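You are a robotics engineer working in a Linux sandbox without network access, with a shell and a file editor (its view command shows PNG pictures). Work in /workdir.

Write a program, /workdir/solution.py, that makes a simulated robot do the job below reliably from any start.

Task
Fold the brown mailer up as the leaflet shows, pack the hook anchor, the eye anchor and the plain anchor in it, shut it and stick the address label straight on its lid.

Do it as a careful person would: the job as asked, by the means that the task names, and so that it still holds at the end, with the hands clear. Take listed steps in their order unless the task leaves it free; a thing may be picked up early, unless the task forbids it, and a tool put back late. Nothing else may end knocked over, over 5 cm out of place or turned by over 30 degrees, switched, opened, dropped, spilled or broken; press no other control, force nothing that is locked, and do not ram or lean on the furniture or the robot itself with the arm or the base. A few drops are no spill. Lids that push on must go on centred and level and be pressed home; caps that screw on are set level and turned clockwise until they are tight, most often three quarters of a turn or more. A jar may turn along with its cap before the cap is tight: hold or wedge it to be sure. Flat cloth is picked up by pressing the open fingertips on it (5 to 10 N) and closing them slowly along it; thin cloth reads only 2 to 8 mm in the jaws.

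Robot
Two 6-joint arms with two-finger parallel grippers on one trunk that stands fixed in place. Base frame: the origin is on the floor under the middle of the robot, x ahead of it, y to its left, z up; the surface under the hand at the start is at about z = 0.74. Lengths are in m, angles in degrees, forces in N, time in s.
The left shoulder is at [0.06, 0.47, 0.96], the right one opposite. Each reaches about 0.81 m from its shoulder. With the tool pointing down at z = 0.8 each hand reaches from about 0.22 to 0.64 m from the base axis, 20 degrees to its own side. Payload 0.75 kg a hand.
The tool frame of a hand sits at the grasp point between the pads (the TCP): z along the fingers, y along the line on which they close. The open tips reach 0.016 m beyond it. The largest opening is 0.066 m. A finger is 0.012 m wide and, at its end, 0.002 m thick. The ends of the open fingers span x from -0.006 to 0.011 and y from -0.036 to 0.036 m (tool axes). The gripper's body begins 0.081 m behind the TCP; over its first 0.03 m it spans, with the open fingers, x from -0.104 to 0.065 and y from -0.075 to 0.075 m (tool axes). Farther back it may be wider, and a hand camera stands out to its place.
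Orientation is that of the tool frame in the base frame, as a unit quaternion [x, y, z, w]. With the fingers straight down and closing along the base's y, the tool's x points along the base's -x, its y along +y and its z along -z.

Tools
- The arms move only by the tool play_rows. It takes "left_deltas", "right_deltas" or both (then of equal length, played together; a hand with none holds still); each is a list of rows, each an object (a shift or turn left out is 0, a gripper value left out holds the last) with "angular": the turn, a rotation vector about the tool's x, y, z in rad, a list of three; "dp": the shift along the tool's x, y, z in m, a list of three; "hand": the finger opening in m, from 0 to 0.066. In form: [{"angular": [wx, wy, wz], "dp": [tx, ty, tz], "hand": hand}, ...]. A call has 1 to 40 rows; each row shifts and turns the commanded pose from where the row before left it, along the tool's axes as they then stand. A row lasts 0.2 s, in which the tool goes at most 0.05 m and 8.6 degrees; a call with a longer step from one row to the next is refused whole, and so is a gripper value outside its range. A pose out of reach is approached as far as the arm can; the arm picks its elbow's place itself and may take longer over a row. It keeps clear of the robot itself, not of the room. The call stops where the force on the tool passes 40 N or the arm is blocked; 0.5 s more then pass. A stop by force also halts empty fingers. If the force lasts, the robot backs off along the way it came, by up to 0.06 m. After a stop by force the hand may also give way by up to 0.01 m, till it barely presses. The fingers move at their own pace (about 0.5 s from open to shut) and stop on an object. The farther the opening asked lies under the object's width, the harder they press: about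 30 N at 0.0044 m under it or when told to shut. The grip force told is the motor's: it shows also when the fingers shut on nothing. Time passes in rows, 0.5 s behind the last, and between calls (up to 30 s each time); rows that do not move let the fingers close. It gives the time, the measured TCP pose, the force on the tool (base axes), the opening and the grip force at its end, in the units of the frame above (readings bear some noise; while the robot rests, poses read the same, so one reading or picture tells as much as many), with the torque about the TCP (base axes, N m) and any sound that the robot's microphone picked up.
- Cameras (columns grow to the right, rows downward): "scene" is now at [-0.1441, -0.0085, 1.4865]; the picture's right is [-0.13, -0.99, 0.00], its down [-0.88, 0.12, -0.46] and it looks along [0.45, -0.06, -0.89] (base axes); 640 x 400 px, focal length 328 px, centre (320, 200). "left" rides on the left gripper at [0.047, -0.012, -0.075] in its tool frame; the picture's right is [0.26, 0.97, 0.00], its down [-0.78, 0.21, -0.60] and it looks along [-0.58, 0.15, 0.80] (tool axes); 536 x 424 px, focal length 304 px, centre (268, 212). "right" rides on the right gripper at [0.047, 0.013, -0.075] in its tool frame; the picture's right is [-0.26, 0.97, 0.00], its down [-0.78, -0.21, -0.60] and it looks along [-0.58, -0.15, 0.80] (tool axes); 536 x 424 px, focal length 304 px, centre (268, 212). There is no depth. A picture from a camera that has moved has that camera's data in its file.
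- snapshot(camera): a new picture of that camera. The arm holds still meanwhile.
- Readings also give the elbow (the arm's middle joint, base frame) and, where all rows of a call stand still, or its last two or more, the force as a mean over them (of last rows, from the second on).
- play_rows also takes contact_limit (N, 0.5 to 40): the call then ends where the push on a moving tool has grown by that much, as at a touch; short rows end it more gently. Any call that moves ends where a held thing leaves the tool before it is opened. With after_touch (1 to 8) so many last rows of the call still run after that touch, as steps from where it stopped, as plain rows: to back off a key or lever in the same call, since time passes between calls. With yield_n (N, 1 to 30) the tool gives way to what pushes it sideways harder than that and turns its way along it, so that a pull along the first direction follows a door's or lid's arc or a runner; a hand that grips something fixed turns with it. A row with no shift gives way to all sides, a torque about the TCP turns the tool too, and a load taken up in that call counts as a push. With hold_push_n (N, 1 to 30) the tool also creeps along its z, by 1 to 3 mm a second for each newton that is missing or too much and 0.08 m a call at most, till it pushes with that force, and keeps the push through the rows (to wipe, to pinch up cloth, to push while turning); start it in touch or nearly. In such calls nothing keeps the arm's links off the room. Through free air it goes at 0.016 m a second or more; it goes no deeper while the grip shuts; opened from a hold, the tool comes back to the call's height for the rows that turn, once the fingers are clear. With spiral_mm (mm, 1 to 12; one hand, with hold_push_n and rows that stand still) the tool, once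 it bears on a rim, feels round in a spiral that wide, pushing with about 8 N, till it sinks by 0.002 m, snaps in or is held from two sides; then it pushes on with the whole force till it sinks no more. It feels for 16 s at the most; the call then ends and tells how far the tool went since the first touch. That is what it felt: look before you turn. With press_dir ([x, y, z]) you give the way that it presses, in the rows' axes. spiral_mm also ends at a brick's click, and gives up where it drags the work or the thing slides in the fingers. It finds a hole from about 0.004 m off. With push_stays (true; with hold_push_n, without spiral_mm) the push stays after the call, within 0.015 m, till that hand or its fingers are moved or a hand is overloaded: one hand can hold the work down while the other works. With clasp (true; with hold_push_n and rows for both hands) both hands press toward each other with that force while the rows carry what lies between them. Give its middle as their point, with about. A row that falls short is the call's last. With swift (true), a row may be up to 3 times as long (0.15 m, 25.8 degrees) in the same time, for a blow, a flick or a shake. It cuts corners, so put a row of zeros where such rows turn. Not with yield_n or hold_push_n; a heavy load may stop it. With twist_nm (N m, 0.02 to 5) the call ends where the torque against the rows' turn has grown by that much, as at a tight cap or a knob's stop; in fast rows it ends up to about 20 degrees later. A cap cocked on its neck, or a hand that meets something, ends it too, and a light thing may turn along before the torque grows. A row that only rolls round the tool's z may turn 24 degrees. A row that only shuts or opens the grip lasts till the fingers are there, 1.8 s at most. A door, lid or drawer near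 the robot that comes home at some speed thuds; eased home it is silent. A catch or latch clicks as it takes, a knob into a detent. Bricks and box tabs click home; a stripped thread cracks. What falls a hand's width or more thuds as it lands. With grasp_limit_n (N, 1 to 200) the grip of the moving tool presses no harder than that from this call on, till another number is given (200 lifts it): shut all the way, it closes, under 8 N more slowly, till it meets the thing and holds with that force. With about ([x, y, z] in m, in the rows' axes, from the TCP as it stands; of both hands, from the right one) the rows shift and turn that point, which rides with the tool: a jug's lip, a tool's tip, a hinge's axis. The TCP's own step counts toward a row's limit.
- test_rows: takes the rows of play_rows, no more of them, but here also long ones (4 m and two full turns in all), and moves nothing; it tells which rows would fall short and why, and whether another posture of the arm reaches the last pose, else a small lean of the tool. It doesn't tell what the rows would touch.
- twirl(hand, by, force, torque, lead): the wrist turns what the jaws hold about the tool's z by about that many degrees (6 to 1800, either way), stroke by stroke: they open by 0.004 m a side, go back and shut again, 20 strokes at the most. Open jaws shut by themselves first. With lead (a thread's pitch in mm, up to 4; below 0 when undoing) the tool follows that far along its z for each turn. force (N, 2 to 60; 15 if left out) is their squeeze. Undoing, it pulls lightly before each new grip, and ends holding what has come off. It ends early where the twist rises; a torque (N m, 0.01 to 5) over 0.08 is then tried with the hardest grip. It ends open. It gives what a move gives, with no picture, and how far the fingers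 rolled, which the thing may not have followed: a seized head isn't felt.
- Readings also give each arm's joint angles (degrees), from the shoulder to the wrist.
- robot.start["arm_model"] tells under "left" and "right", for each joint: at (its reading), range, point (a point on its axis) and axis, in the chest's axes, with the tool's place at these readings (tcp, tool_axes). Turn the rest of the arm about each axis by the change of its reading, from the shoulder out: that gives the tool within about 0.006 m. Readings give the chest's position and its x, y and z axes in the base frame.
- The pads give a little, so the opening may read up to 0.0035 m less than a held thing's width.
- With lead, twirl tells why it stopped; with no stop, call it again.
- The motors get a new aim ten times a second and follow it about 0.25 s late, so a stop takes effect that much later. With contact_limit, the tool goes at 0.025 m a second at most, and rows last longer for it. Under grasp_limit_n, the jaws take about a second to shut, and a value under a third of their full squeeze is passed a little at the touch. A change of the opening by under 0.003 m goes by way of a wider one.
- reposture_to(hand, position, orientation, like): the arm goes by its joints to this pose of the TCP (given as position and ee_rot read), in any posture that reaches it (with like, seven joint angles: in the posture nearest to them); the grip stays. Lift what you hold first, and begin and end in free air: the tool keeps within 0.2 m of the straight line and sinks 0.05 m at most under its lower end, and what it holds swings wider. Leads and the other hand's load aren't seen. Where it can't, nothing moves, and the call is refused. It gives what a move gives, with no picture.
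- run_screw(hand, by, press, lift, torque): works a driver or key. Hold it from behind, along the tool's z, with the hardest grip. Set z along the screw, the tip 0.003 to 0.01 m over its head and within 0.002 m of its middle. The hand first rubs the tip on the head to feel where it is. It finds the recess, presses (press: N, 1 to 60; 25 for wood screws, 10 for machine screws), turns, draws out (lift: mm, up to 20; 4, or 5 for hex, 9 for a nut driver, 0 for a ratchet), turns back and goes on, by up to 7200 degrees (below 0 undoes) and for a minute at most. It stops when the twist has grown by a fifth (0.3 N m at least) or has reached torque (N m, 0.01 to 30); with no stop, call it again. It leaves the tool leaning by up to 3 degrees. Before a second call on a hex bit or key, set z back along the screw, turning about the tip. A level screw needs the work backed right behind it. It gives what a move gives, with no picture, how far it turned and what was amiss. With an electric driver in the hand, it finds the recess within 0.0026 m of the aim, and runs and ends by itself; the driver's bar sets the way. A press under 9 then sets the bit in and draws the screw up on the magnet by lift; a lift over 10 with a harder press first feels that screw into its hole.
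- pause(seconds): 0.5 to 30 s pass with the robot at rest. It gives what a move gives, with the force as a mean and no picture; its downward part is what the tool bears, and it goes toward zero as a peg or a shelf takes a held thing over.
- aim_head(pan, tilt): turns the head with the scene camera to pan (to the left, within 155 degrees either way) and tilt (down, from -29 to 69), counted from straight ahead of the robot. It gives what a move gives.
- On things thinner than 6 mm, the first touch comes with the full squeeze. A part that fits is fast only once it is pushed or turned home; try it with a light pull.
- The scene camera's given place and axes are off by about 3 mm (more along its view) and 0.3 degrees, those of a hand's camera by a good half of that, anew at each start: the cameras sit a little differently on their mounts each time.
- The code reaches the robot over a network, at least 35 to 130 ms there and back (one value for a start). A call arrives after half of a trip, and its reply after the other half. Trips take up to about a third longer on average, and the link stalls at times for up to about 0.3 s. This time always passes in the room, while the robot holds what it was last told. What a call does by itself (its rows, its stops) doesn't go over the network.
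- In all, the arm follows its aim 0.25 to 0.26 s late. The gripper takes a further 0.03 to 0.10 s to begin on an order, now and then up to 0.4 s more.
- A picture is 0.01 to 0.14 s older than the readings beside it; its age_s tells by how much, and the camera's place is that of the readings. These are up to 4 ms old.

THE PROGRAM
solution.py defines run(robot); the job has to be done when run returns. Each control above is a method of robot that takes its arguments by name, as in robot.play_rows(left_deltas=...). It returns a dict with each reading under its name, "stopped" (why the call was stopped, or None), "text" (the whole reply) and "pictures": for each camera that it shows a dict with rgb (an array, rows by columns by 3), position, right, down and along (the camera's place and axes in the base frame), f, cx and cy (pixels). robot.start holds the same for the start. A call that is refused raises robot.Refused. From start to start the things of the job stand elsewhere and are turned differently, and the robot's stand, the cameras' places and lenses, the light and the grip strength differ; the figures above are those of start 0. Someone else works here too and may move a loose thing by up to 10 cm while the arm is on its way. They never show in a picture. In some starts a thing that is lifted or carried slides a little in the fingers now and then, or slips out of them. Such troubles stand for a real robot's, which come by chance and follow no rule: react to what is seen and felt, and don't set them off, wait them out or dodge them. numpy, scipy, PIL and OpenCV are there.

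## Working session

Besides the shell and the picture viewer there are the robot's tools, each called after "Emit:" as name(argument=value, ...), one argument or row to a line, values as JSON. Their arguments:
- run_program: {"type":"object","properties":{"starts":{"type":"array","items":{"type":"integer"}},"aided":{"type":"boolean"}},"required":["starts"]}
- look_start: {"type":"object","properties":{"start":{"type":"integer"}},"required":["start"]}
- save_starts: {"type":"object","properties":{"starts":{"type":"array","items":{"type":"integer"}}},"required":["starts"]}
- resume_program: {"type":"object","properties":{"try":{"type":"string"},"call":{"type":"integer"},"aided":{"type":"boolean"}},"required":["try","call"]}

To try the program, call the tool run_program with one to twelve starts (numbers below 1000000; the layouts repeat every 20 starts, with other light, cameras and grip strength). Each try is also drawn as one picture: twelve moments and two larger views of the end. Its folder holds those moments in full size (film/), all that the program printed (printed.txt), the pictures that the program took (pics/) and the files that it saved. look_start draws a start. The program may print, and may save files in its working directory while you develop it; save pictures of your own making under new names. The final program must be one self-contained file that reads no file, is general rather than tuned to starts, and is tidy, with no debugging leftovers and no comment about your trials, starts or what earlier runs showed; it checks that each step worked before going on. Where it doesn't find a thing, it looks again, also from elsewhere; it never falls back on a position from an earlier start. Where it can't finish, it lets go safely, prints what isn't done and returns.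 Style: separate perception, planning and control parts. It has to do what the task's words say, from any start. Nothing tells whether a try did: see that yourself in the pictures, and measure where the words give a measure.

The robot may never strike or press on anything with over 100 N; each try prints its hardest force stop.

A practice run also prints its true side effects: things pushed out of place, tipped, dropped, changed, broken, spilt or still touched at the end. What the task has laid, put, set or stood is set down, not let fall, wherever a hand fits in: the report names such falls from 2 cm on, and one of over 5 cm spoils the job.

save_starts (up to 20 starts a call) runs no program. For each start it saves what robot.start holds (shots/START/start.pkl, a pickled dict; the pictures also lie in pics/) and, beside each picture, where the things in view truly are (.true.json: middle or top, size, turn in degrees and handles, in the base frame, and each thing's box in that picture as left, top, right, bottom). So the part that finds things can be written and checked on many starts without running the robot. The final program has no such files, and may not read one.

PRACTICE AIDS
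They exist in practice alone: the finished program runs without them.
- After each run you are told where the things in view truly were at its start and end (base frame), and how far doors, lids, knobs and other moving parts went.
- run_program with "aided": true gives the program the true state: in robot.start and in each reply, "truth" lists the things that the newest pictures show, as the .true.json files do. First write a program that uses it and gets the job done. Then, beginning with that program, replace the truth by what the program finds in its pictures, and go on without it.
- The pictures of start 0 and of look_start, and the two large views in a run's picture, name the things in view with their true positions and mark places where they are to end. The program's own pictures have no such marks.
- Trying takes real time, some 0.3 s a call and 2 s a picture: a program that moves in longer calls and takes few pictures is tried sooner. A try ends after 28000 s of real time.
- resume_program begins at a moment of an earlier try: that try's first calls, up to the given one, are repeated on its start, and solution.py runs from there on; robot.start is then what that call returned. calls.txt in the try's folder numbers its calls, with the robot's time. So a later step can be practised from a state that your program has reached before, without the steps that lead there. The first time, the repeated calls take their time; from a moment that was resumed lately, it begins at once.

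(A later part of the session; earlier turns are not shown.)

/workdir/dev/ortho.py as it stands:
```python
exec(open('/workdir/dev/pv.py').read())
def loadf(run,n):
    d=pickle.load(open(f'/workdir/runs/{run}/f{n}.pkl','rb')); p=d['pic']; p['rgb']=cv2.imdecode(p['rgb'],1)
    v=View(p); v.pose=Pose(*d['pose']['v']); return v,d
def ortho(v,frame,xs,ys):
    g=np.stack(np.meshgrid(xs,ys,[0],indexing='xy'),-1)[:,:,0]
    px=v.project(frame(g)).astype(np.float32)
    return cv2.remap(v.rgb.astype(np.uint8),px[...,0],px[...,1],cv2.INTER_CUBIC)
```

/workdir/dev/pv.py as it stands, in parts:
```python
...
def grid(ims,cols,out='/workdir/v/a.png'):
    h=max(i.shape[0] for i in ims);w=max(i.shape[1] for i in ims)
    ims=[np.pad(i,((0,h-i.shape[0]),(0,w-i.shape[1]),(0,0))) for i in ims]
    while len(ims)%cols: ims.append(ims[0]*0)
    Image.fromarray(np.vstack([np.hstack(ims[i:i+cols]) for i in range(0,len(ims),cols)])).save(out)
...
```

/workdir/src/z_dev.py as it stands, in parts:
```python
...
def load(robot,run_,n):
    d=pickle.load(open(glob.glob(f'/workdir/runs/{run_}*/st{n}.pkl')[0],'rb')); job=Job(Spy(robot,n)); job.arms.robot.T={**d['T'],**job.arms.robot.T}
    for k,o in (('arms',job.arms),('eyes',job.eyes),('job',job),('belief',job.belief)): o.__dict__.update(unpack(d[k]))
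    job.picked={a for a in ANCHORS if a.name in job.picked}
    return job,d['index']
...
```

View /workdir/v/a.png

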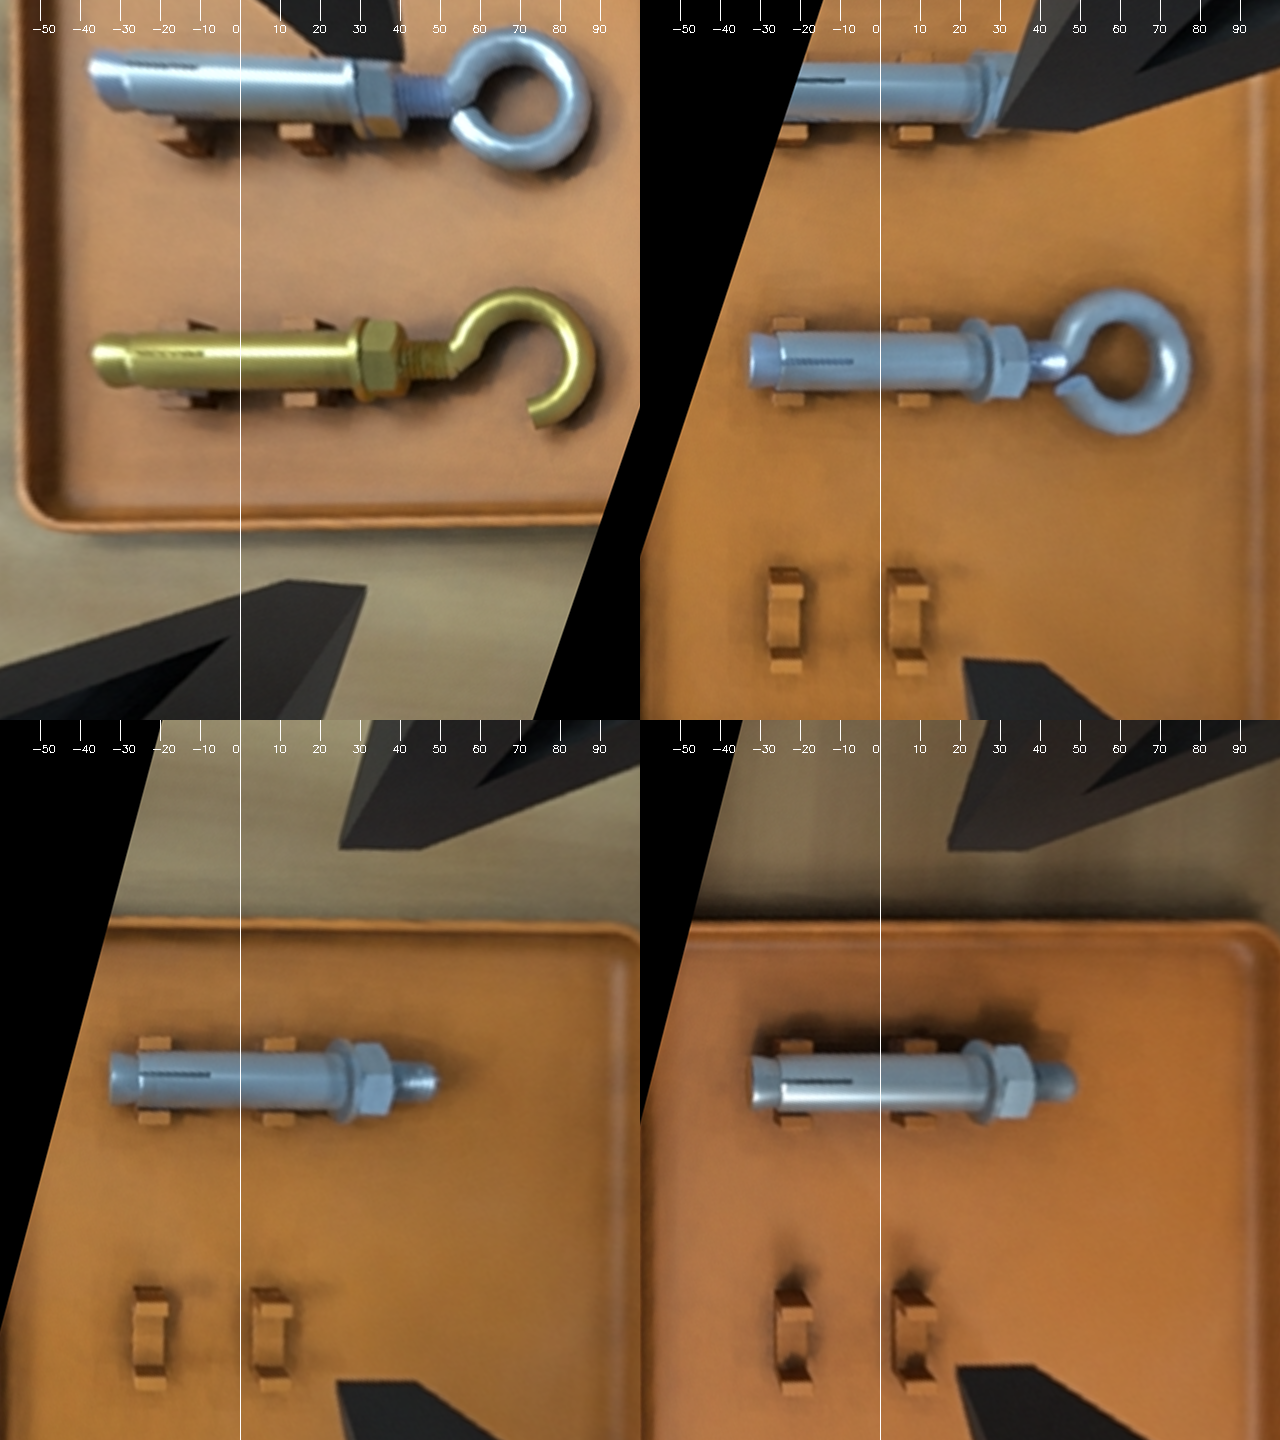

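```bash
cd /workdir; grep -A3 -E '^40[0-6] ' runs/063_start2/trace.txt | cut -c1-330; echo; grep -A3 -E '^34[2-8] ' runs/063_start7/trace.txt | cut -c1-330 | grep -v '^   l'; ls runs/063_start2/pics | tail -22 | grep png | tr '\n' ' '; cat > /tmp/o.py <<'E'
exec(open('/workdir/dev/ortho.py').read())
ims=[]
for run,k,n in (('063_start2','v',401),('063_start2','v',407),('063_start7','v',349),('063_start7','f',354),('063_start2','f',412),('063_start2','v',417)):
    d=pickle.load(open(f'/workdir/runs/{run}/{k}{n}.pkl','rb')); ims.append(cv2.imdecode(d['pic']['rgb'],1))
grid(ims,3)
E
python3 /tmp/o.py
```

```text
400 play_rows t=1302
   l [-79.5 440.9 262.7] e[-0.2  0.   3.9] F[-0.3 -0.9 -2.8] w66.2 q[  9. -15. 113.   1.  81.   9.] c-q[-0.  -1.1 -0.4 -0.1  0.1  0.4] b[ 0.1 -1.  -0.1  0.5  0.2 -0.4]
   r [  46.8 -151.3  224.5] e[-3.2 -1.3 -0.5] F[-9.1 -5.4 -3. ] w47.5 q[ 32.  17.  83.  15.  70. -59.] c-q[ 0.3  0.  -1.7  0.3  0.2 -0.3] b[-0.1 -0.9 -0.6  0.1  0.2  0.4]
    F=85 B=84 Lid=-1 T=62 lfe=90~ rfe=89~ lbe=89~ rbe=89 Lo=90~ Ro=90 Lt=82~ Rt=85 Li=97~ Ri=94 lw=98 rw=98 | brown [396. -22. 741.] -92.0  | hook  [432. -34. 753.] -85.0 39 | eye a [381. -35. 754.] -73.0 9 | plain [405.   2. 752.] -89.0 23 | addre [463. 268. 815.] -92.0 
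402 play_rows t=1304
   l [-78.6 441.9 263. ] e[-0.1  0.1  4.1] F[-0.2  0.1 -2.7] w66.2 q[  9. -15. 113.   1.  81.   9.] c-q[ 0.  -1.  -0.4 -0.1  0.1  0.4] b[ 0.1 -1.  -0.1  0.5  0.2 -0.4]
   r [ 82.8 -14.7 201.3] e[-1.1  1.5 -2.7] F[-11.9 -10.9  -2.2] w47.5 q[ 41.  49.  33.  14.  88. -45.] c-q[ 0.  -0.8 -0.5  0.5 -0.3  0.3] b[-0.1 -0.7 -1.   0.   0.1  0.2]
    F=85~ B=84 Lid=-1 T=62 lfe=90~ rfe=89~ lbe=89~ rbe=89 Lo=90~ Ro=90 Lt=82 Rt=85 Li=97~ Ri=94 lw=98 rw=98 | brown [396. -22. 741.] -92.0  | hook  [432. -34. 753.] -85.0 39 | eye a [381. -35. 754.] -73.0 9 | plain [405.   2. 752.] -89.0 23 | addre [463. 268. 815.] -92.0 
403 play_rows t=1314
   l [-78.1 441.9 263.9] e[0.4 0.2 5. ] F[ 0.5  0.4 -1.2] w66.2 q[  9. -15. 113.   1.  81.   9.] c-q[ 0.  -1.  -0.3 -0.1  0.1  0.3] b[ 0.1 -1.  -0.1  0.5  0.2 -0.4]
   r [-35.9  -6.9  84.3] e[15.7  3.1 23.2] F[-0.2  2.1  4.4] w38.4 q[ 60.  29.  98. -22.  28. -15.] c-q[ -6.9   5.6  -8.2  34.2  15.1 -28.9] b[-0.3 -1.2 -0.3  0.3 -0.3 -0. ]
    F=85 B=84~ Lid=67 T=88 lfe=90~ rfe=90 lbe=89~ rbe=89~ Lo=90~ Ro=90 Lt=82 Rt=84 Li=97~ Ri=95 lw=98 rw=98 | brown [399. -22. 741.] -91.0  | hook  [434. -34. 753.] -85.0 39 | eye a [383. -35. 754.] -73.0 9 | plain [406.   2. 752.] -89.0 17 | addre [463. 268. 815.] -92.0 
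404 play_rows t=1318
   l [-78.1 441.9 264.2] e[0.4 0.2 5.3] F[ 1.  -0.5 -1.5] w66.2 q[  9. -15. 113.   1.  81.   9.] c-q[ 0.  -1.  -0.2 -0.1  0.   0.3] b[ 0.1 -1.  -0.1  0.5  0.2 -0.4]
   r [-47.4 -11.7  64.5] e[ 4.2 -1.7  3.4] F[-3.  -2.6 10.7] w60.4 q[ 54.  34.  89.  13.  42. -44.] c-q[-0.1  0.4  0.4 -0.1  0.5 -0.1] b[-0.3 -1.2 -0.3  0.3 -0.3 -0. ]
    F=85 B=91 Lid=85 T=39 lfe=90~ rfe=90 lbe=89~ rbe=89~ Lo=90~ Ro=90 Lt=82~ Rt=84 Li=97~ Ri=95 lw=98 rw=98 | brown [400. -23. 741.] -91.0  | hook  [434. -34. 753.] -85.0 39 | eye a [384. -36. 754.] -73.0 9 | plain [406.   2. 752.] -89.0 17 | addre [463. 268. 815.] -92.0 
405 pause t=1328
   l [-78.1 441.9 264.5] e[0.5 0.2 5.6] F[ 0.4 -1.1 -0.7] w66.2 q[  9. -15. 113.   1.  81.   9.] c-q[-0.  -0.9 -0.2 -0.1  0.1  0.3] b[ 0.1 -1.  -0.1  0.5  0.2 -0.4]
   r [-47.3 -11.8  63.8] e[ 4.3 -1.8  2.7] F[-1.3 -0.1 10.6] w60.4 q[ 54.  34.  89.  13.  42. -44.] c-q[-0.1  0.3  0.5  0.   0.4 -0.1] b[-0.3 -1.2 -0.3  0.3 -0.3 -0. ]
    F=85 B=91 Lid=85 T=35 lfe=90~ rfe=90 lbe=89~ rbe=89~ Lo=90~ Ro=90 Lt=82~ Rt=84 Li=97~ Ri=95 lw=98 rw=98 | brown [400. -23. 741.] -91.0  | hook  [434. -34. 753.] -85.0 39 | eye a [384. -36. 754.] -73.0 9 | plain [406.   2. 752.] -89.0 17 | addre [463. 268. 815.] -92.0 
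406 play_rows t=1332
   l [-78.1 441.9 264.6] e[0.5 0.2 5.7] F[ 0.9 -0.7 -0.9] w66.2 q[  9. -15. 113.   1.  81.   9.] c-q[-0.  -0.9 -0.2 -0.1  0.1  0.3] b[ 0.1 -1.  -0.1  0.5  0.2 -0.4]
   r [ -19.6 -191.6  150.5] e[ 0.4 -1.6  0.5] F[ 7.2  5.5 -2. ] w60.1 q[ 33.   8. 112.  18.  51. -65.] c-q[-0.4 -1.4 -0.2  0.2  0.4 -0.5] b[-0.3 -1.2 -0.3  0.3 -0.3 -0. ]
    F=85 B=91~ Lid=53 T=49 lfe=90~ rfe=90 lbe=89~ rbe=90 Lo=90~ Ro=90 Lt=82~ Rt=84 Li=97~ Ri=95 lw=98~ rw=98 | brown [399. -23. 741.] -91.0  | hook  [434. -34. 753.] -85.0 39 | eye a [384. -36. 754.] -73.0 9 | plain [406.   2. 752.] -89.0 18 | addre [463. 268. 815.] -92.0  | orang [ 402. -356.  748.] -83.0 

342 play_rows t=999
   r [  46.5 -150.2  223.3] e[-3.5 -0.2 -1.7] F[-9.1 -6.  -1.8] w48.0 q[ 31.  17.  83.  16.  69. -61.] c-q[ 0.3  0.  -1.9  0.4  0.4 -0.1] b[ 0.1 -0.8 -0.6  0.3  0.2  0.3]
    F=91~ B=85 Lid=-1 T=62 lfe=90~ rfe=90~ lbe=90~ rbe=90 Lo=90~ Ro=90 Lt=85~ Rt=87 Li=94~ Ri=92 lw=99 rw=99 | brown [399. -27. 741.] -91.0  | hook  [437. -38. 753.] -90.0 39 | eye a [410. -21. 754.] -92.0 9 | plain [380. -18. 752.] -92.0 17 | addre [490. 299. 815.] -118.0  | orang [ 452. -320.  748.] -92.0 
344 play_rows t=1002
   r [ 78.  -17.5 200.1] e[-2.  -1.3 -3.8] F[-14.6 -13.2  -4.4] w48.0 q[ 40.  46.  40.  15.  84. -47.] c-q[ 0.3  0.8 -3.9  0.3  1.6  1. ] b[-0.  -0.6 -1.1  0.2  0.2  0.3]
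    F=91~ B=85 Lid=-1 T=62 lfe=90~ rfe=90~ lbe=90~ rbe=90 Lo=90~ Ro=90 Lt=85 Rt=87 Li=94~ Ri=92 lw=99 rw=99 | brown [399. -27. 741.] -91.0  | hook  [437. -38. 753.] -90.0 39 | eye a [410. -21. 754.] -92.0 9 | plain [380. -18. 752.] -92.0 17 | addre [490. 299. 815.] -118.0 
345 play_rows t=1011
   r [-27.7  -2.5  82.3] e[23.9  7.5 21.2] F[0.9 2.  5. ] w36.2 q[ 60.  29.  97. -24.  26. -13.] c-q[ -6.8   5.5  -9.   37.3  16.8 -31.8] b[-0.1 -0.1 -2.5  0.2  1.   0.5]
    F=91 B=91 Lid=67 T=106 lfe=90~ rfe=90~ lbe=90~ rbe=90~ Lo=90~ Ro=90 Lt=85 Rt=87 Li=94~ Ri=92 lw=98 rw=98 | brown [405. -24. 741.] -90.0  | hook  [443. -34. 753.] -90.0 39 | eye a [415. -18. 754.] -91.0 9 | plain [384. -15. 752.] -91.0 11 | addre [490. 299. 815.] -118.0 
346 play_rows t=1014
   r [-46.  -11.2  58.3] e[ 5.6 -1.2 -2.8] F[-1.1 -1.8  4.9] w60.7 q[ 53.  35.  89.  14.  42. -45.] c-q[ 0.3  0.1 -0.4 -0.2  0.8  0.3] b[-0.1 -0.1 -2.5  0.2  1.   0.5]
    F=89 B=91 Lid=91 T=88 lfe=90~ rfe=90~ lbe=90~ rbe=90~ Lo=90~ Ro=90 Lt=85 Rt=87 Li=94~ Ri=92 lw=98 rw=98 | brown [404. -24. 741.] -90.0  | hook  [442. -35. 753.] -90.0 39 | eye a [415. -18. 754.] -91.0 9 | plain [383. -15. 752.] -91.0 13 | addre [490. 299. 815.] -118.0 
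347 pause t=1025
   r [-46.1 -11.3  58.1] e[ 5.5 -1.3 -3. ] F[-0.5 -0.1  7.2] w60.7 q[ 53.  35.  89.  14.  42. -45.] c-q[ 0.2  0.1 -0.4 -0.1  0.7  0.4] b[-0.1 -0.1 -2.5  0.2  1.   0.5]
    F=89 B=91 Lid=91 T=88 lfe=90~ rfe=90~ lbe=90~ rbe=90~ Lo=90~ Ro=90 Lt=85 Rt=87 Li=94~ Ri=92 lw=98 rw=98 | brown [404. -24. 741.] -90.0  | hook  [442. -35. 753.] -90.0 39 | eye a [415. -18. 754.] -91.0 9 | plain [383. -16. 752.] -91.0 13 | addre [490. 299. 815.] -118.0 
348 play_rows t=1028
   r [ -13.4 -188.8  154.6] e[6.6 1.2 4.6] F[ 8.   5.5 -1.1] w60.5 q[ 31.   9. 110.  19.  52. -67.] c-q[ 0.2 -1.4 -0.   0.1 -0.3  0.2] b[-0.1 -0.1 -2.5  0.2  1.   0.5]
    F=89 B=91 Lid=91 T=88 lfe=90~ rfe=90~ lbe=90~ rbe=90 Lo=90~ Ro=90 Lt=85~ Rt=87 Li=94~ Ri=92 lw=98~ rw=98 | brown [404. -24. 741.] -90.0  | hook  [442. -35. 753.] -90.0 39 | eye a [415. -18. 754.] -91.0 9 | plain [383. -16. 752.] -91.0 13 | addre [490. 299. 815.] -118.0  | orang [ 452. -320.  748.] -92.0 
427_right.png 431_left.png 432_right.png 434_scene.png 436_right.png 442_right.png 444_scene.png 447_left.png 452_right.png 457_scene.png 459_right.png 
```

View /workdir/v/a.png

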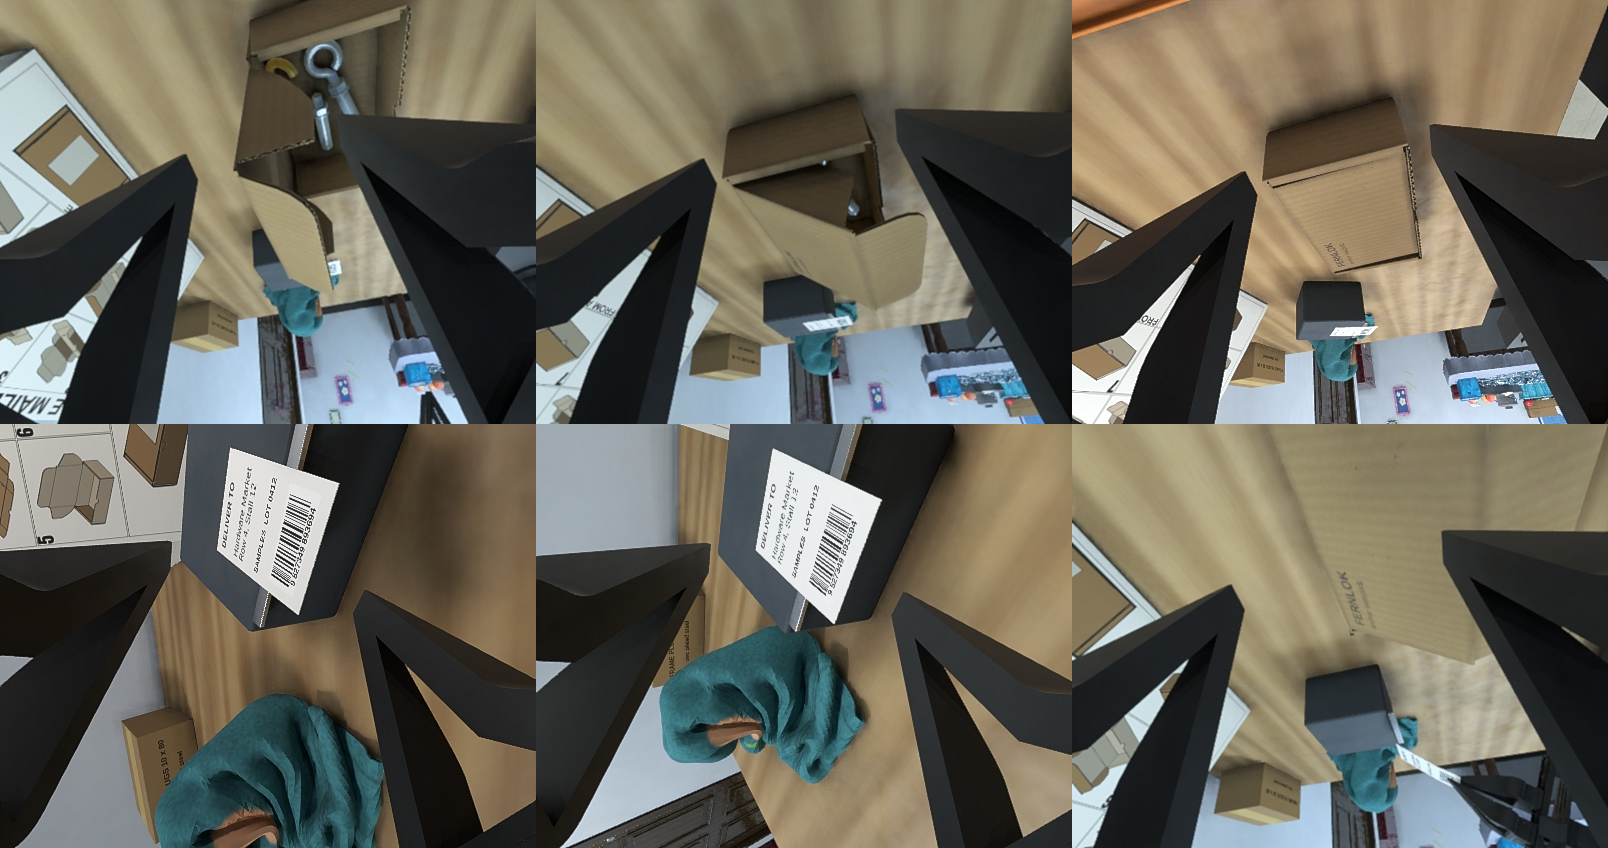

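```bash
cd /workdir; grep -l -E 'T=[0-9]' runs/*/printed.txt | tr '\n' ' '; echo; for f in $(grep -l -E '(T=1[0-9][0-9]|T=[6-9][0-9])' runs/0[0-5]*/printed.txt); do echo "== $f"; grep -oE '^[^ ]* [^ ]* |\b(B|Lid|T|F|lw|rw)=-?[0-9]+' $f | tr '\n' ' ' | sed 's/ \([0-9]\+ \)/\n\1/g' | grep -E 'T=' | awk '{$1=$1};1' | cut -c1-110 | tail -12; done 2>/dev/null | head -150
```

```text
runs/047_start18/printed.txt runs/048_start18/printed.txt runs/049_start18/printed.txt runs/050_start18/printed.txt runs/051_start18/printed.txt runs/052_start18/printed.txt runs/063_start2/printed.txt runs/063_start7/printed.txt 
== runs/047_start18/printed.txt
255 130 B=84 Lid=2 T=48 lw=62 rw=55
256 165 B=84 T=24 lw=62 rw=55
257 squeeze B=86 T=8 lw=62 rw=55
258 B=86 T=10 lw=62 rw=55
259 free B=86 T=29 lw=62 rw=55
260 B=86 T=29 lw=62 rw=55 ## checkpoint
266 95 Lid=-2 T=29 lw=72 rw=90
268 165 Lid=9 T=29 lw=92 rw=90
269 squeeze Lid=6 T=29 lw=95 rw=91
270 Lid=6 T=29 lw=96 rw=91
272 free T=29 lw=70 rw=60
274 T=29 lw=70 rw=60 ## checkpoint
== runs/048_start18/printed.txt
279 hold T=32 lw=103 rw=103
281 (10, B=85 Lid=6 T=32 lw=103 rw=103
282 (25, B=91 Lid=9 T=32 lw=103 rw=103
283 (35, B=91 Lid=10 T=32 lw=103 rw=103
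284 (50, B=91 Lid=13 T=32 lw=102 rw=103
285 (62, B=91 Lid=11 T=32 lw=102 rw=103
286 (72, B=91 Lid=13 T=32 lw=102 rw=103
287 (82, B=91 Lid=13 T=32 lw=102 rw=102
288 (90, B=91 Lid=13 T=34 lw=102 rw=102
289 press B=91 Lid=13 T=34 lw=102 rw=102
291 free B=91 T=34 lw=102 rw=102
294 B=91 T=34 lw=102 rw=102 ## checkpoint
== runs/049_start18/printed.txt
269 (-7.599999999999994, B=84 T=111 lw=103 rw=103
270 (10, B=86 Lid=8 T=111 lw=103 rw=103
271 (25, B=91 Lid=13 T=108 lw=103 rw=103
272 (40, B=91 Lid=29 T=103 lw=103 rw=103
273 (52, B=91 Lid=43 T=103 lw=103 rw=103
274 (64, B=91 Lid=56 T=102 lw=103 rw=103
275 (72, Lid=65 T=102 lw=103 rw=103
276 (79, Lid=73 T=102 lw=103 rw=103
278 over B=91 Lid=70 T=102 lw=102 rw=102
279 press Lid=92 T=102 lw=102 rw=102
281 free B=91 Lid=56 T=102 lw=102 rw=102
283 B=91 Lid=56 T=102 lw=102 rw=102 ## checkpoint
== runs/050_start18/printed.txt
255 (5, B=86 Lid=11 T=75 lw=99 rw=99
256 (25, B=91 Lid=21 T=100 lw=99 rw=99
257 (35, B=91 Lid=30 T=107 lw=99 rw=99
258 (50, B=91 Lid=48 T=112 lw=99 rw=99
259 (60, B=91 Lid=59 T=105 lw=99 rw=99
260 (66, B=91 Lid=66 T=103 lw=99 rw=99
261 (71, B=91 Lid=72 T=100 lw=99 rw=99
262 off Lid=72 T=100 lw=99 rw=99
263 press Lid=91 T=88 lw=99 rw=99
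265 free B=91 Lid=91 T=88 rw=99
267 B=91 Lid=91 T=88 lw=99 rw=99
269 B=91 Lid=91 T=88 lw=99 rw=99 {'name': 'brown ## checkpoint
== runs/051_start18/printed.txt
276 B=91 Lid=91 T=88 lw=99
278 B=91 Lid=91 T=88 lw=99
280 pinch B=91 Lid=91 T=88 lw=99
== runs/052_start18/printed.txt
301 B=91 Lid=91 T=88 rw=99
303 B=91 Lid=91 T=88 rw=99
305 B=91 Lid=91 T=88 rw=99
307 B=91 Lid=91 T=89 rw=99
310 dab B=91 Lid=91 T=88 rw=99
311 dab B=91 Lid=91 T=88 rw=98 ## checkpoint
313 open B=91 Lid=91 T=88 rw=98
315 B=91 Lid=91 T=88 rw=98
317 B=91 Lid=91 T=88 rw=98
319 B=91 Lid=91 T=88 rw=98
321 B=91 Lid=91 T=88 rw=98
322 B=91 Lid=91 T=88 rw=98 ## checkpoint
```

```bash
cd /workdir; sed -n 80,460p src/b_percept.py
```

```text
def within(outline, points, margin):
    """Which points lie inside a convex outline, or within margin of it."""
    hull = cv2.convexHull(outline.astype(np.float32))[:, 0]
    sides = np.roll(hull, -1, 0) - hull
    normals = sides[:, ::-1] * [1, -1] / np.linalg.norm(sides, axis=1, keepdims=True)
    return ((points[:, None, :2] - hull) * normals).sum(2).max(1) < margin


class Sketch:
    """Short pieces of the mailer's lines that a camera sees; `seen` is the mailer's pose
    in the camera's frame."""

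    def __init__(self, view, seen, angles, panels=NAMES):
        self.pitch = np.clip(7000 / np.linalg.norm(seen.p), 8, 14)
        eye, places = seen.inv.p, fold(angles)
        rows = [row for name in panels for mark in MARKS[name]
                for row in self.cut(view, seen @ places[name], name, angles.get(name, 0), *mark)]
        self.count = len(rows)
        if rows:
            self.owner, self.beside, self.flat, self.along, self.scored = map(np.array, zip(*rows))
            shown = ~self.hidden(self.place(self.flat, angles), eye, places)
            for key in ('owner', 'beside', 'flat', 'along', 'scored'):
                setattr(self, key, getattr(self, key)[shown])
            self.count = int(shown.sum())

    def cut(self, view, seen, name, angle, a, b, crease):
        """The pieces of one line, moved out to where it shows on the thick card."""
        along, sight = unit(b - a), seen.inv.p - (a + b) / 2
        outward, offset = np.cross(along, Z), np.sign(sight[2]) * Z
        if crease and angle > 12:
            inside = turn(PANELS[name].axis, -angle / 2) @ Z
            hollow = min(sight[2], sight @ turn(PANELS[name].axis, -angle) @ Z) > 0
            offset = inside / max(cos(angle / 2), 0.5) if hollow else -1.2 * inside
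        elif abs(sight[2]) < 0.08 * np.linalg.norm(sight) and sight @ outward < 0:
            return []
        dense = np.linspace(a, b, int(np.linalg.norm(b - a)) + 2) + CARD / 2 * offset
        local = seen(dense)
        pixels = view.pixels(local)
        walked = np.r_[0, np.cumsum(np.linalg.norm(np.diff(pixels, axis=0), axis=1))]
        count = min(int(walked[-1] / self.pitch + 0.6), len(dense))
        middles = np.searchsorted(walked, (np.arange(count) + 0.5) * walked[-1] / max(count, 1))
        beside = NAMES.index(PANELS[name].parent if crease else name)
        return [(NAMES.index(name), beside, dense[i], along, crease and angle <= 12)
                for i in np.unique(middles)
                if local[i, 2] > 30 and (np.abs(pixels[i] / view.centre - 1) < 1).all()]

    def hidden(self, points, eye, places):
        result = np.zeros(len(points), bool)
        for index, name in enumerate(NAMES):
            p, e = (places[name].inv(x) - CARD / 2 * Z for x in (points, eye))
            crosses = (p[:, 2] * e[2] < 0) & (self.owner != index) & (self.beside != index)
            p = p[crosses]
            result[crosses] |= within(PANELS[name].outline,
                                      p + (e - p) * p[:, 2:] / (p[:, 2:] - e[2]), 1.5)
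        return result

    def place(self, flat, angles):
        points, places = np.empty_like(flat), fold(angles)
        for index in np.unique(self.owner):
            points[self.owner == index] = places[NAMES[index]](flat[self.owner == index])
        return points


def saturated(x):
    return x ** 2 / (1 + x ** 2)


class Probes(Sketch):
    """A sketch with the lines that the picture shows within `reach` pixels of each piece."""

    MOST_LINES = 10

    def __init__(self, view, seen, angles, reach, panels=NAMES):
        super().__init__(view, seen, angles, panels)
        self.view = view
        if not self.count:
            return

        def pixels(flat):
            return view.pixels(seen(self.place(flat, angles)))

        self.origin = pixels(self.flat)
        tangent = pixels(self.flat + 0.5 * self.along) - self.origin
        tangent /= np.linalg.norm(tangent, axis=1, keepdims=True)
        self.normal = tangent @ [[0, 1], [-1, 0]]
        outward = pixels(self.flat + np.cross(self.along, Z)) - self.origin
        self.normal *= np.where((outward * self.normal).sum(1) < 0, -1, 1)[:, None]
        rim = pixels(self.flat * [1, 1, -1] + CARD * Z) - self.origin
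        shows_rim = ((rim * self.normal).sum(1) > 1.5) & (self.owner == self.beside)
        self.noise = np.hypot(0.8, 0.6 * view.f / seen(self.place(self.flat, angles))[:, 2])
        self.across = np.arange(-reach - 6, reach + 6.1, 0.5)
        grid = (self.origin[:, None, None] + self.across[:, None, None] * self.normal[:, None, None]
                + np.linspace(-0.43, 0.43, 7)[:, None] * self.pitch * tangent[:, None, None])
        self.free = ndimage.minimum_filter1d(view.sample(view.robot, grid, 1).max(2) < 0.5, 5, 1)
        strength = self.respond(grid, shows_rim) * self.free
        best = np.argsort(-strength, 1)[:, :self.MOST_LINES]
        self.offsets, self.strength = self.across[best], np.take_along_axis(strength, best, 1)

    def respond(self, grid, shows_rim):
        """0 to 1 across each piece: how much it looks like a scored line, or like an edge."""
        light, warmth = (self.view.sample(image, grid, 0).mean(2)
                         for image in (self.view.light, self.view.warmth))
        scale = self.pitch / 14
        line = (ndimage.gaussian_filter1d(light, 7 * scale, 1)
                - ndimage.gaussian_filter1d(light, 2 * scale, 1))
        step, tint = (ndimage.gaussian_filter1d(x, 2.2 * scale, 1, order=1) for x in (light, warmth))
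        step = np.where(shows_rim[:, None] & (step > 0), 0, step)
        raw = np.where(self.scored[:, None], line / 0.02, np.hypot(step / 0.012, tint / 0.010))
        return ((raw == ndimage.maximum_filter1d(raw, 5, 1)) & (raw > 0.3)) * saturated(raw)

    def shifts(self, seen, angles):
        """How far each piece lies from where it was probed, across its line."""
        pixels = self.view.pixels(seen(self.place(self.flat, angles)))
        return ((pixels - self.origin) * self.normal).sum(1)

    def nearness(self, shifts, spread):
        return self.strength * np.exp(-0.5 * ((self.offsets - shifts[..., None]) / spread[:, None]) ** 2)

    def scores(self, shifts, slack=1.2):
        """How well each piece lies on a line; NaN where the picture can't tell."""
        index = np.clip(np.searchsorted(self.across, shifts), 0, len(self.across) - 1)
        return np.where(self.free[np.arange(self.count), index],
                        self.nearness(shifts, slack * self.noise).max(-1), np.nan)


def nudged(pose, x):
    """A pose shifted by x[:3] and turned by x[3:6] in its own axes."""
    return pose @ Pose(x[:3], from_rotvec(np.radians(x[3:6])))


def slope(function, x, h=0.01):
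    base = function(x)
    return np.column_stack([(function(x + h * e) - base) / h for e in np.eye(len(x))])


CHANCE = 0.3        # the score of a piece that lies anywhere
Fit = namedtuple('Fit', 'x information score pieces merit panels')


def found(fit):
    return fit.score > 0.55 and fit.merit > 7


def track(view, seen, angles, prior, loose=(), panels=NAMES):
    """Fits the mailer to a picture: a nudge of `seen`, then changes of the loose creases.

    `prior` is the covariance of these. Many guesses drawn from it are let settle on the
    lines near them; the best one is probed anew."""
    def state(x):
        changed = {name: angles.get(name, 0) + d for name, d in zip(loose, x[6:])}
        return nudged(seen, x), {**angles, **changed}

    x, stiffness, random = np.zeros(len(prior)), np.linalg.inv(prior), np.random.default_rng(0)
    for reach, count, share in ((60, 150, 1.2), (20, 40, 0.3), (6, 1, 0)):
        probes = Probes(view, *state(x), reach, panels)
        if probes.count < 6:
            return Fit(x, 0 * prior, 0, 0, 0, {})
        J = slope(lambda y: probes.shifts(*state(y)), x)
        guesses = x + random.multivariate_normal(0 * x, share ** 2 * prior, count)
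        guesses[0] = x
        for blur in np.geomspace(reach / 7, 0.3, 9):
            spread = np.hypot(blur, probes.noise)
            near = probes.nearness((guesses - x) @ J.T, spread)
            total = near.sum(2)
            aim = (near * probes.offsets).sum(2) / np.maximum(total, 1e-9) + J @ x
            weighted = J.T * (total / (total + 0.15) / (1.3 * spread) ** 2)[:, None]
            information = weighted @ J
            guesses = np.linalg.solve(information + stiffness, weighted @ aim[..., None])[..., 0]
        scores = probes.scores((guesses - x) @ J.T)
        merits = np.nansum(scores - CHANCE, 1) - 0.4 * (guesses @ stiffness * guesses).sum(1)
        best = np.argmax(merits)
        x = guesses[best]
    scores, shown = scores[best], np.isfinite(scores[best])
    swung = np.where(probes.owner == probes.beside, probes.owner, probes.beside)
    return Fit(x, information[best], scores[shown].sum() / max(shown.sum(), 1), shown.sum(), merits[best],
               {name: scores[shown & (swung == index)] for index, name in enumerate(NAMES)})


def belies(fit, name):
    """Whether the picture lacks the lines of a panel that should be in view."""
    scores = fit.panels[name]
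    return len(scores) >= 4 and scores.mean() < 0.35


def scan(view, seen, angles, name):
    """The angle at which a crease puts its panel best on the picture's lines, or None."""
    index, merits = NAMES.index(name), {}
    for angle in range(-20, 126, 4):
        probes = Probes(view, seen, {**angles, name: angle}, 10, [name, *children(name)])
        if probes.count:
            scores = probes.scores(np.zeros(probes.count), 2)[probes.beside == index]
            merits[angle] = np.nansum(scores - 1.4 * CHANCE)
    best = max(merits, key=merits.get, default=None)
    return best if merits and merits[best] > 1.2 else None


def line_maps(view, count):
    """For `count` directions, how near each pixel is to a line that runs that way."""
    maps = []
    y, x = np.mgrid[-7:8, -7:8]
    for angle in np.arange(count) * 180 / count:
        along, across = x * cos(angle) + y * sin(angle), y * cos(angle) - x * sin(angle)
        narrow, wide = (np.exp(-(along / 3) ** 2 / 2 - (across / s) ** 2 / 2) for s in (0.7, 2))
        narrow, wide = narrow / narrow.sum(), wide / wide.sum()
        line = cv2.filter2D(view.light, -1, wide - narrow)
        step = cv2.filter2D(view.light, -1, narrow * across)
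        maps.append(saturated(np.hypot(np.maximum(line, 0) / 0.015, step / 0.025)))
    maps = np.array(maps)
    maps = np.maximum(maps - maps.mean(0), 0)
    maps = [cv2.GaussianBlur(cv2.dilate(m, np.ones((3, 3))), (0, 0), 0.8) for m in maps]
    return [(m - cv2.GaussianBlur(m, (0, 0), 6)) * (1 - view.robot) for m in maps]


def sweep(view, around, angles, reach, spin, panels, count=4):
    """The likeliest places of the mailer within `reach` mm and `spin` degrees of one."""
    maps, rated = line_maps(view, 12), []
    shifts = np.mgrid[-reach:reach + 1:8, -reach:reach + 1:8, 0:1].reshape(3, -1).T
    for yaw in np.arange(-spin, spin + 1, 5):
        place = around @ planar(0, 0, yaw)
        sketch = Sketch(view, view.pose.inv @ place, angles, panels)
        points = place(sketch.place(sketch.flat, angles))
        tangent = (view.project(place(sketch.place(sketch.flat + sketch.along, angles)))
                   - view.project(points))
        ways = np.round(atan2(tangent[:, 1], tangent[:, 0]) / 180 * len(maps)) % len(maps)
        total = sum(view.sample(maps[int(way)], view.project(shifts[:, None] + points[ways == way]),
                                0).sum(1) for way in np.unique(ways))
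        rated.append((total.max(), Pose(place.p + shifts[np.argmax(total)], place.R)))
    return [place for _, place in sorted(rated, key=lambda item: -item[0])[:count]]


def nominal_mount(side):
    """A hand camera's pose from the fingertips."""
    axes = [[0.2563 * side, 0.9666, 0], [-0.7754, 0.2059 * side, -0.597],
            [-0.577, 0.1528 * side, 0.8023]]
    return Pose(vec(43.6, -12.45 * side, -91.5), Rotation.from_matrix(np.transpose(axes)).as_matrix())


FINGER_OUTLINE = np.array([[6.8, 40.4, -11.5], [5.1, 32.9, 0.5], [-4.95, 32.6, -0.2],
                           [-9.65, 33.95, -12.2]])


def measure_mount(view, side):
    """Where a hand camera truly sits, from the outline of the open fingertips."""
    nominal = nominal_mount(side)
    light = cv2.GaussianBlur(np.exp(view.light), (0, 0), 1.2)

    def misfit(shift):
        total = 0
        for flip in (1, -1):
            corners = view.pixels(Pose(nominal.p + shift, nominal.R).inv(FINGER_OUTLINE * [1, flip, 1]))
            for a, b in zip(corners, corners[1:]):
                normal = unit(b - a) @ [[0, 1], [-1, 0]]
                normal *= np.sign((a - corners.mean(0)) @ normal)
                line = np.linspace(a, b, 9)[1:-1]
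                outer, inner = view.sample(light, np.array([line + normal, line - normal]), 0)
                total += np.mean(outer - inner)
        return 0.2 * shift @ shift - total

    guesses = np.mgrid[-3:4:1.5, -3:4:1.5, -3:4:3].reshape(3, -1).T
    best = minimize(misfit, min(guesses, key=misfit) + 0.3, method='Powell', options={'xtol': 0.01})
    return Pose(nominal.p + best.x, nominal.R)


SURE, UNKNOWN = 5, 90       # doubts about a crease's angle
TOPS = [('top', side) for side in HAND]     # too narrow to be looked for by themselves
CREEP = 2                   # how far a bent crease may move between two looks


class Belief:
    """A Kalman filter over both arms' joint offsets, the mailer's place (x, y, z, yaw) and
    the error of the scene camera's pose; and the angles of the mailer's creases."""

    OFFSETS = {LEFT: slice(0, 6), RIGHT: slice(6, 12), SCENE: slice(16, 22)}

    def __init__(self):
        self.x = np.r_[np.zeros(14), TABLE, np.zeros(7)]
        self.P = np.diag(np.r_[[0.6, 0.6, 0.6, 2.5, 2, 3] * 2, 0, 0, 2, 0, 3, 3, 5, [0.3] * 3] ** 2)
        self.mount = {side: nominal_mount(side) for side in HAND}
        self.angles = dict.fromkeys(NAMES, 0.0)
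        self.doubts = dict.fromkeys(NAMES, 0.0)

    def offsets(self, side):
        return self.x[self.OFFSETS[side]].copy()

    @staticmethod
    def place_of(x):
        return Pose(x[12:15].copy(), turn(Z, x[15]))

    @property
    def place(self):
        return self.place_of(self.x)

    def put(self, pose, shift, spin):
        """The mailer is about at this pose, give or take so many mm and degrees."""
        self.x[[12, 13, 15]] = pose.p[0], pose.p[1], pose.yaw
        self.P[[12, 13, 15], [12, 13, 15]] += vec(shift, shift, spin) ** 2

    def doubt(self, shift, spin):
        self.put(self.place, shift, spin)

    def camera(self, side, reading, x=None):
        """A camera's true pose, from its arm's joint angles or the scene camera's read pose."""
        offsets = (self.x if x is None else x)[self.OFFSETS[side]]
        if side == SCENE:
            return nudged(reading, offsets)
        return forward(side, reading + offsets) @ self.mount[side]

    def expect(self, name, angle, doubt):
        """A crease is about at this angle; with a doubt of UNKNOWN it may be anywhere."""
        self.angles[name], self.doubts[name] = angle, doubt

    def known(self):
        """The panels whose places are known."""
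        return [name for name in NAMES if all(self.doubts[n] < UNKNOWN for n in lineage(name))]

    def see(self, view, side, reading):
        """Takes in a picture; tells whether the mailer is found in it.

        A crease that is not where it was expected is looked for at all angles."""
        for name, doubt in self.doubts.items():
            self.doubts[name] = doubt and max(doubt, CREEP)
        fit, accept = self.fit(view, side, reading)
        belied = [name for name in self.known() if self.doubts[name] >= SURE and name not in TOPS
                  and (not found(fit) or belies(fit, name))]
        if belied:
            self.doubts.update(dict.fromkeys(belied, UNKNOWN))
            fit, accept = self.fit(view, side, reading)
        if not found(fit):
            return False
        accept()
        seen, before = self.camera(side, reading).inv @ self.place, self.known()
        for name in NAMES if side != SCENE else ():
            if self.doubts[name] == UNKNOWN and PANELS[name].parent in self.known():
                angle = scan(view, seen, self.angles, name)
                if angle is not None:
                    self.expect(name, angle, SURE)
        if self.known() != before:
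            self.fit(view, side, reading)[1]()
        return True

    def fit(self, view, side, reading):
        """The mailer's fit to a picture, and a function that takes it into the belief."""
        loose = [name for name in self.known() if self.doubts[name]]
        P = self.P.copy()
        if side != SCENE:
            joints = np.arange(len(P))[self.OFFSETS[side]]
            P[joints, joints] += vec(0.05, 0.06, 0.06, 0.15, 0.12, 0.15) ** 2
        seen = self.camera(side, reading).inv @ self.place

        def nudge(x):
            change = seen.inv @ self.camera(side, reading, x).inv @ self.place_of(x)
            return np.r_[change.p, np.degrees(rotvec(change.R))]

        H = slope(nudge, self.x)
        prior = np.diag(np.r_[np.zeros(6), [self.doubts[name] for name in loose]] ** 2)
        prior[:6, :6] = H @ P @ H.T + np.diag([0.1] * 3 + [0.01] * 3)
        fit = track(view, seen, self.angles, prior, loose, self.known())

        def accept():
            gain = P @ H.T @ np.linalg.inv(prior[:6, :6])
            after = np.linalg.inv(np.linalg.inv(prior) + fit.information)
            self.x = self.x + gain @ fit.x[:6]
            self.P = P - gain @ (prior - after)[:6, :6] @ gain.T
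            for name, change, variance in zip(loose, fit.x[6:], np.diag(after)[6:]):
                self.expect(name, self.angles[name] + change, np.sqrt(variance))

        return fit, accept

    def search(self, view, around, reach, spin):
        """Looks for the mailer all around a pose, in the scene camera's picture."""
        reading, view.pose = view.pose, self.camera(SCENE, view.pose)
        fits = [(track(view, view.pose.inv @ place, self.angles, np.diag(vec(6, 6, 2, 0.3, 0.3, 3) ** 2),
                       panels=self.known()), place)
                for place in sweep(view, around, self.angles, reach, spin, self.known())]
        fit, place = max(fits, key=lambda pair: pair[0].merit)
        view.pose = reading
        if not found(fit):
            return False
        self.put(nudged(place, fit.x), 8, 3)
        return self.see(view, SCENE, reading)
```

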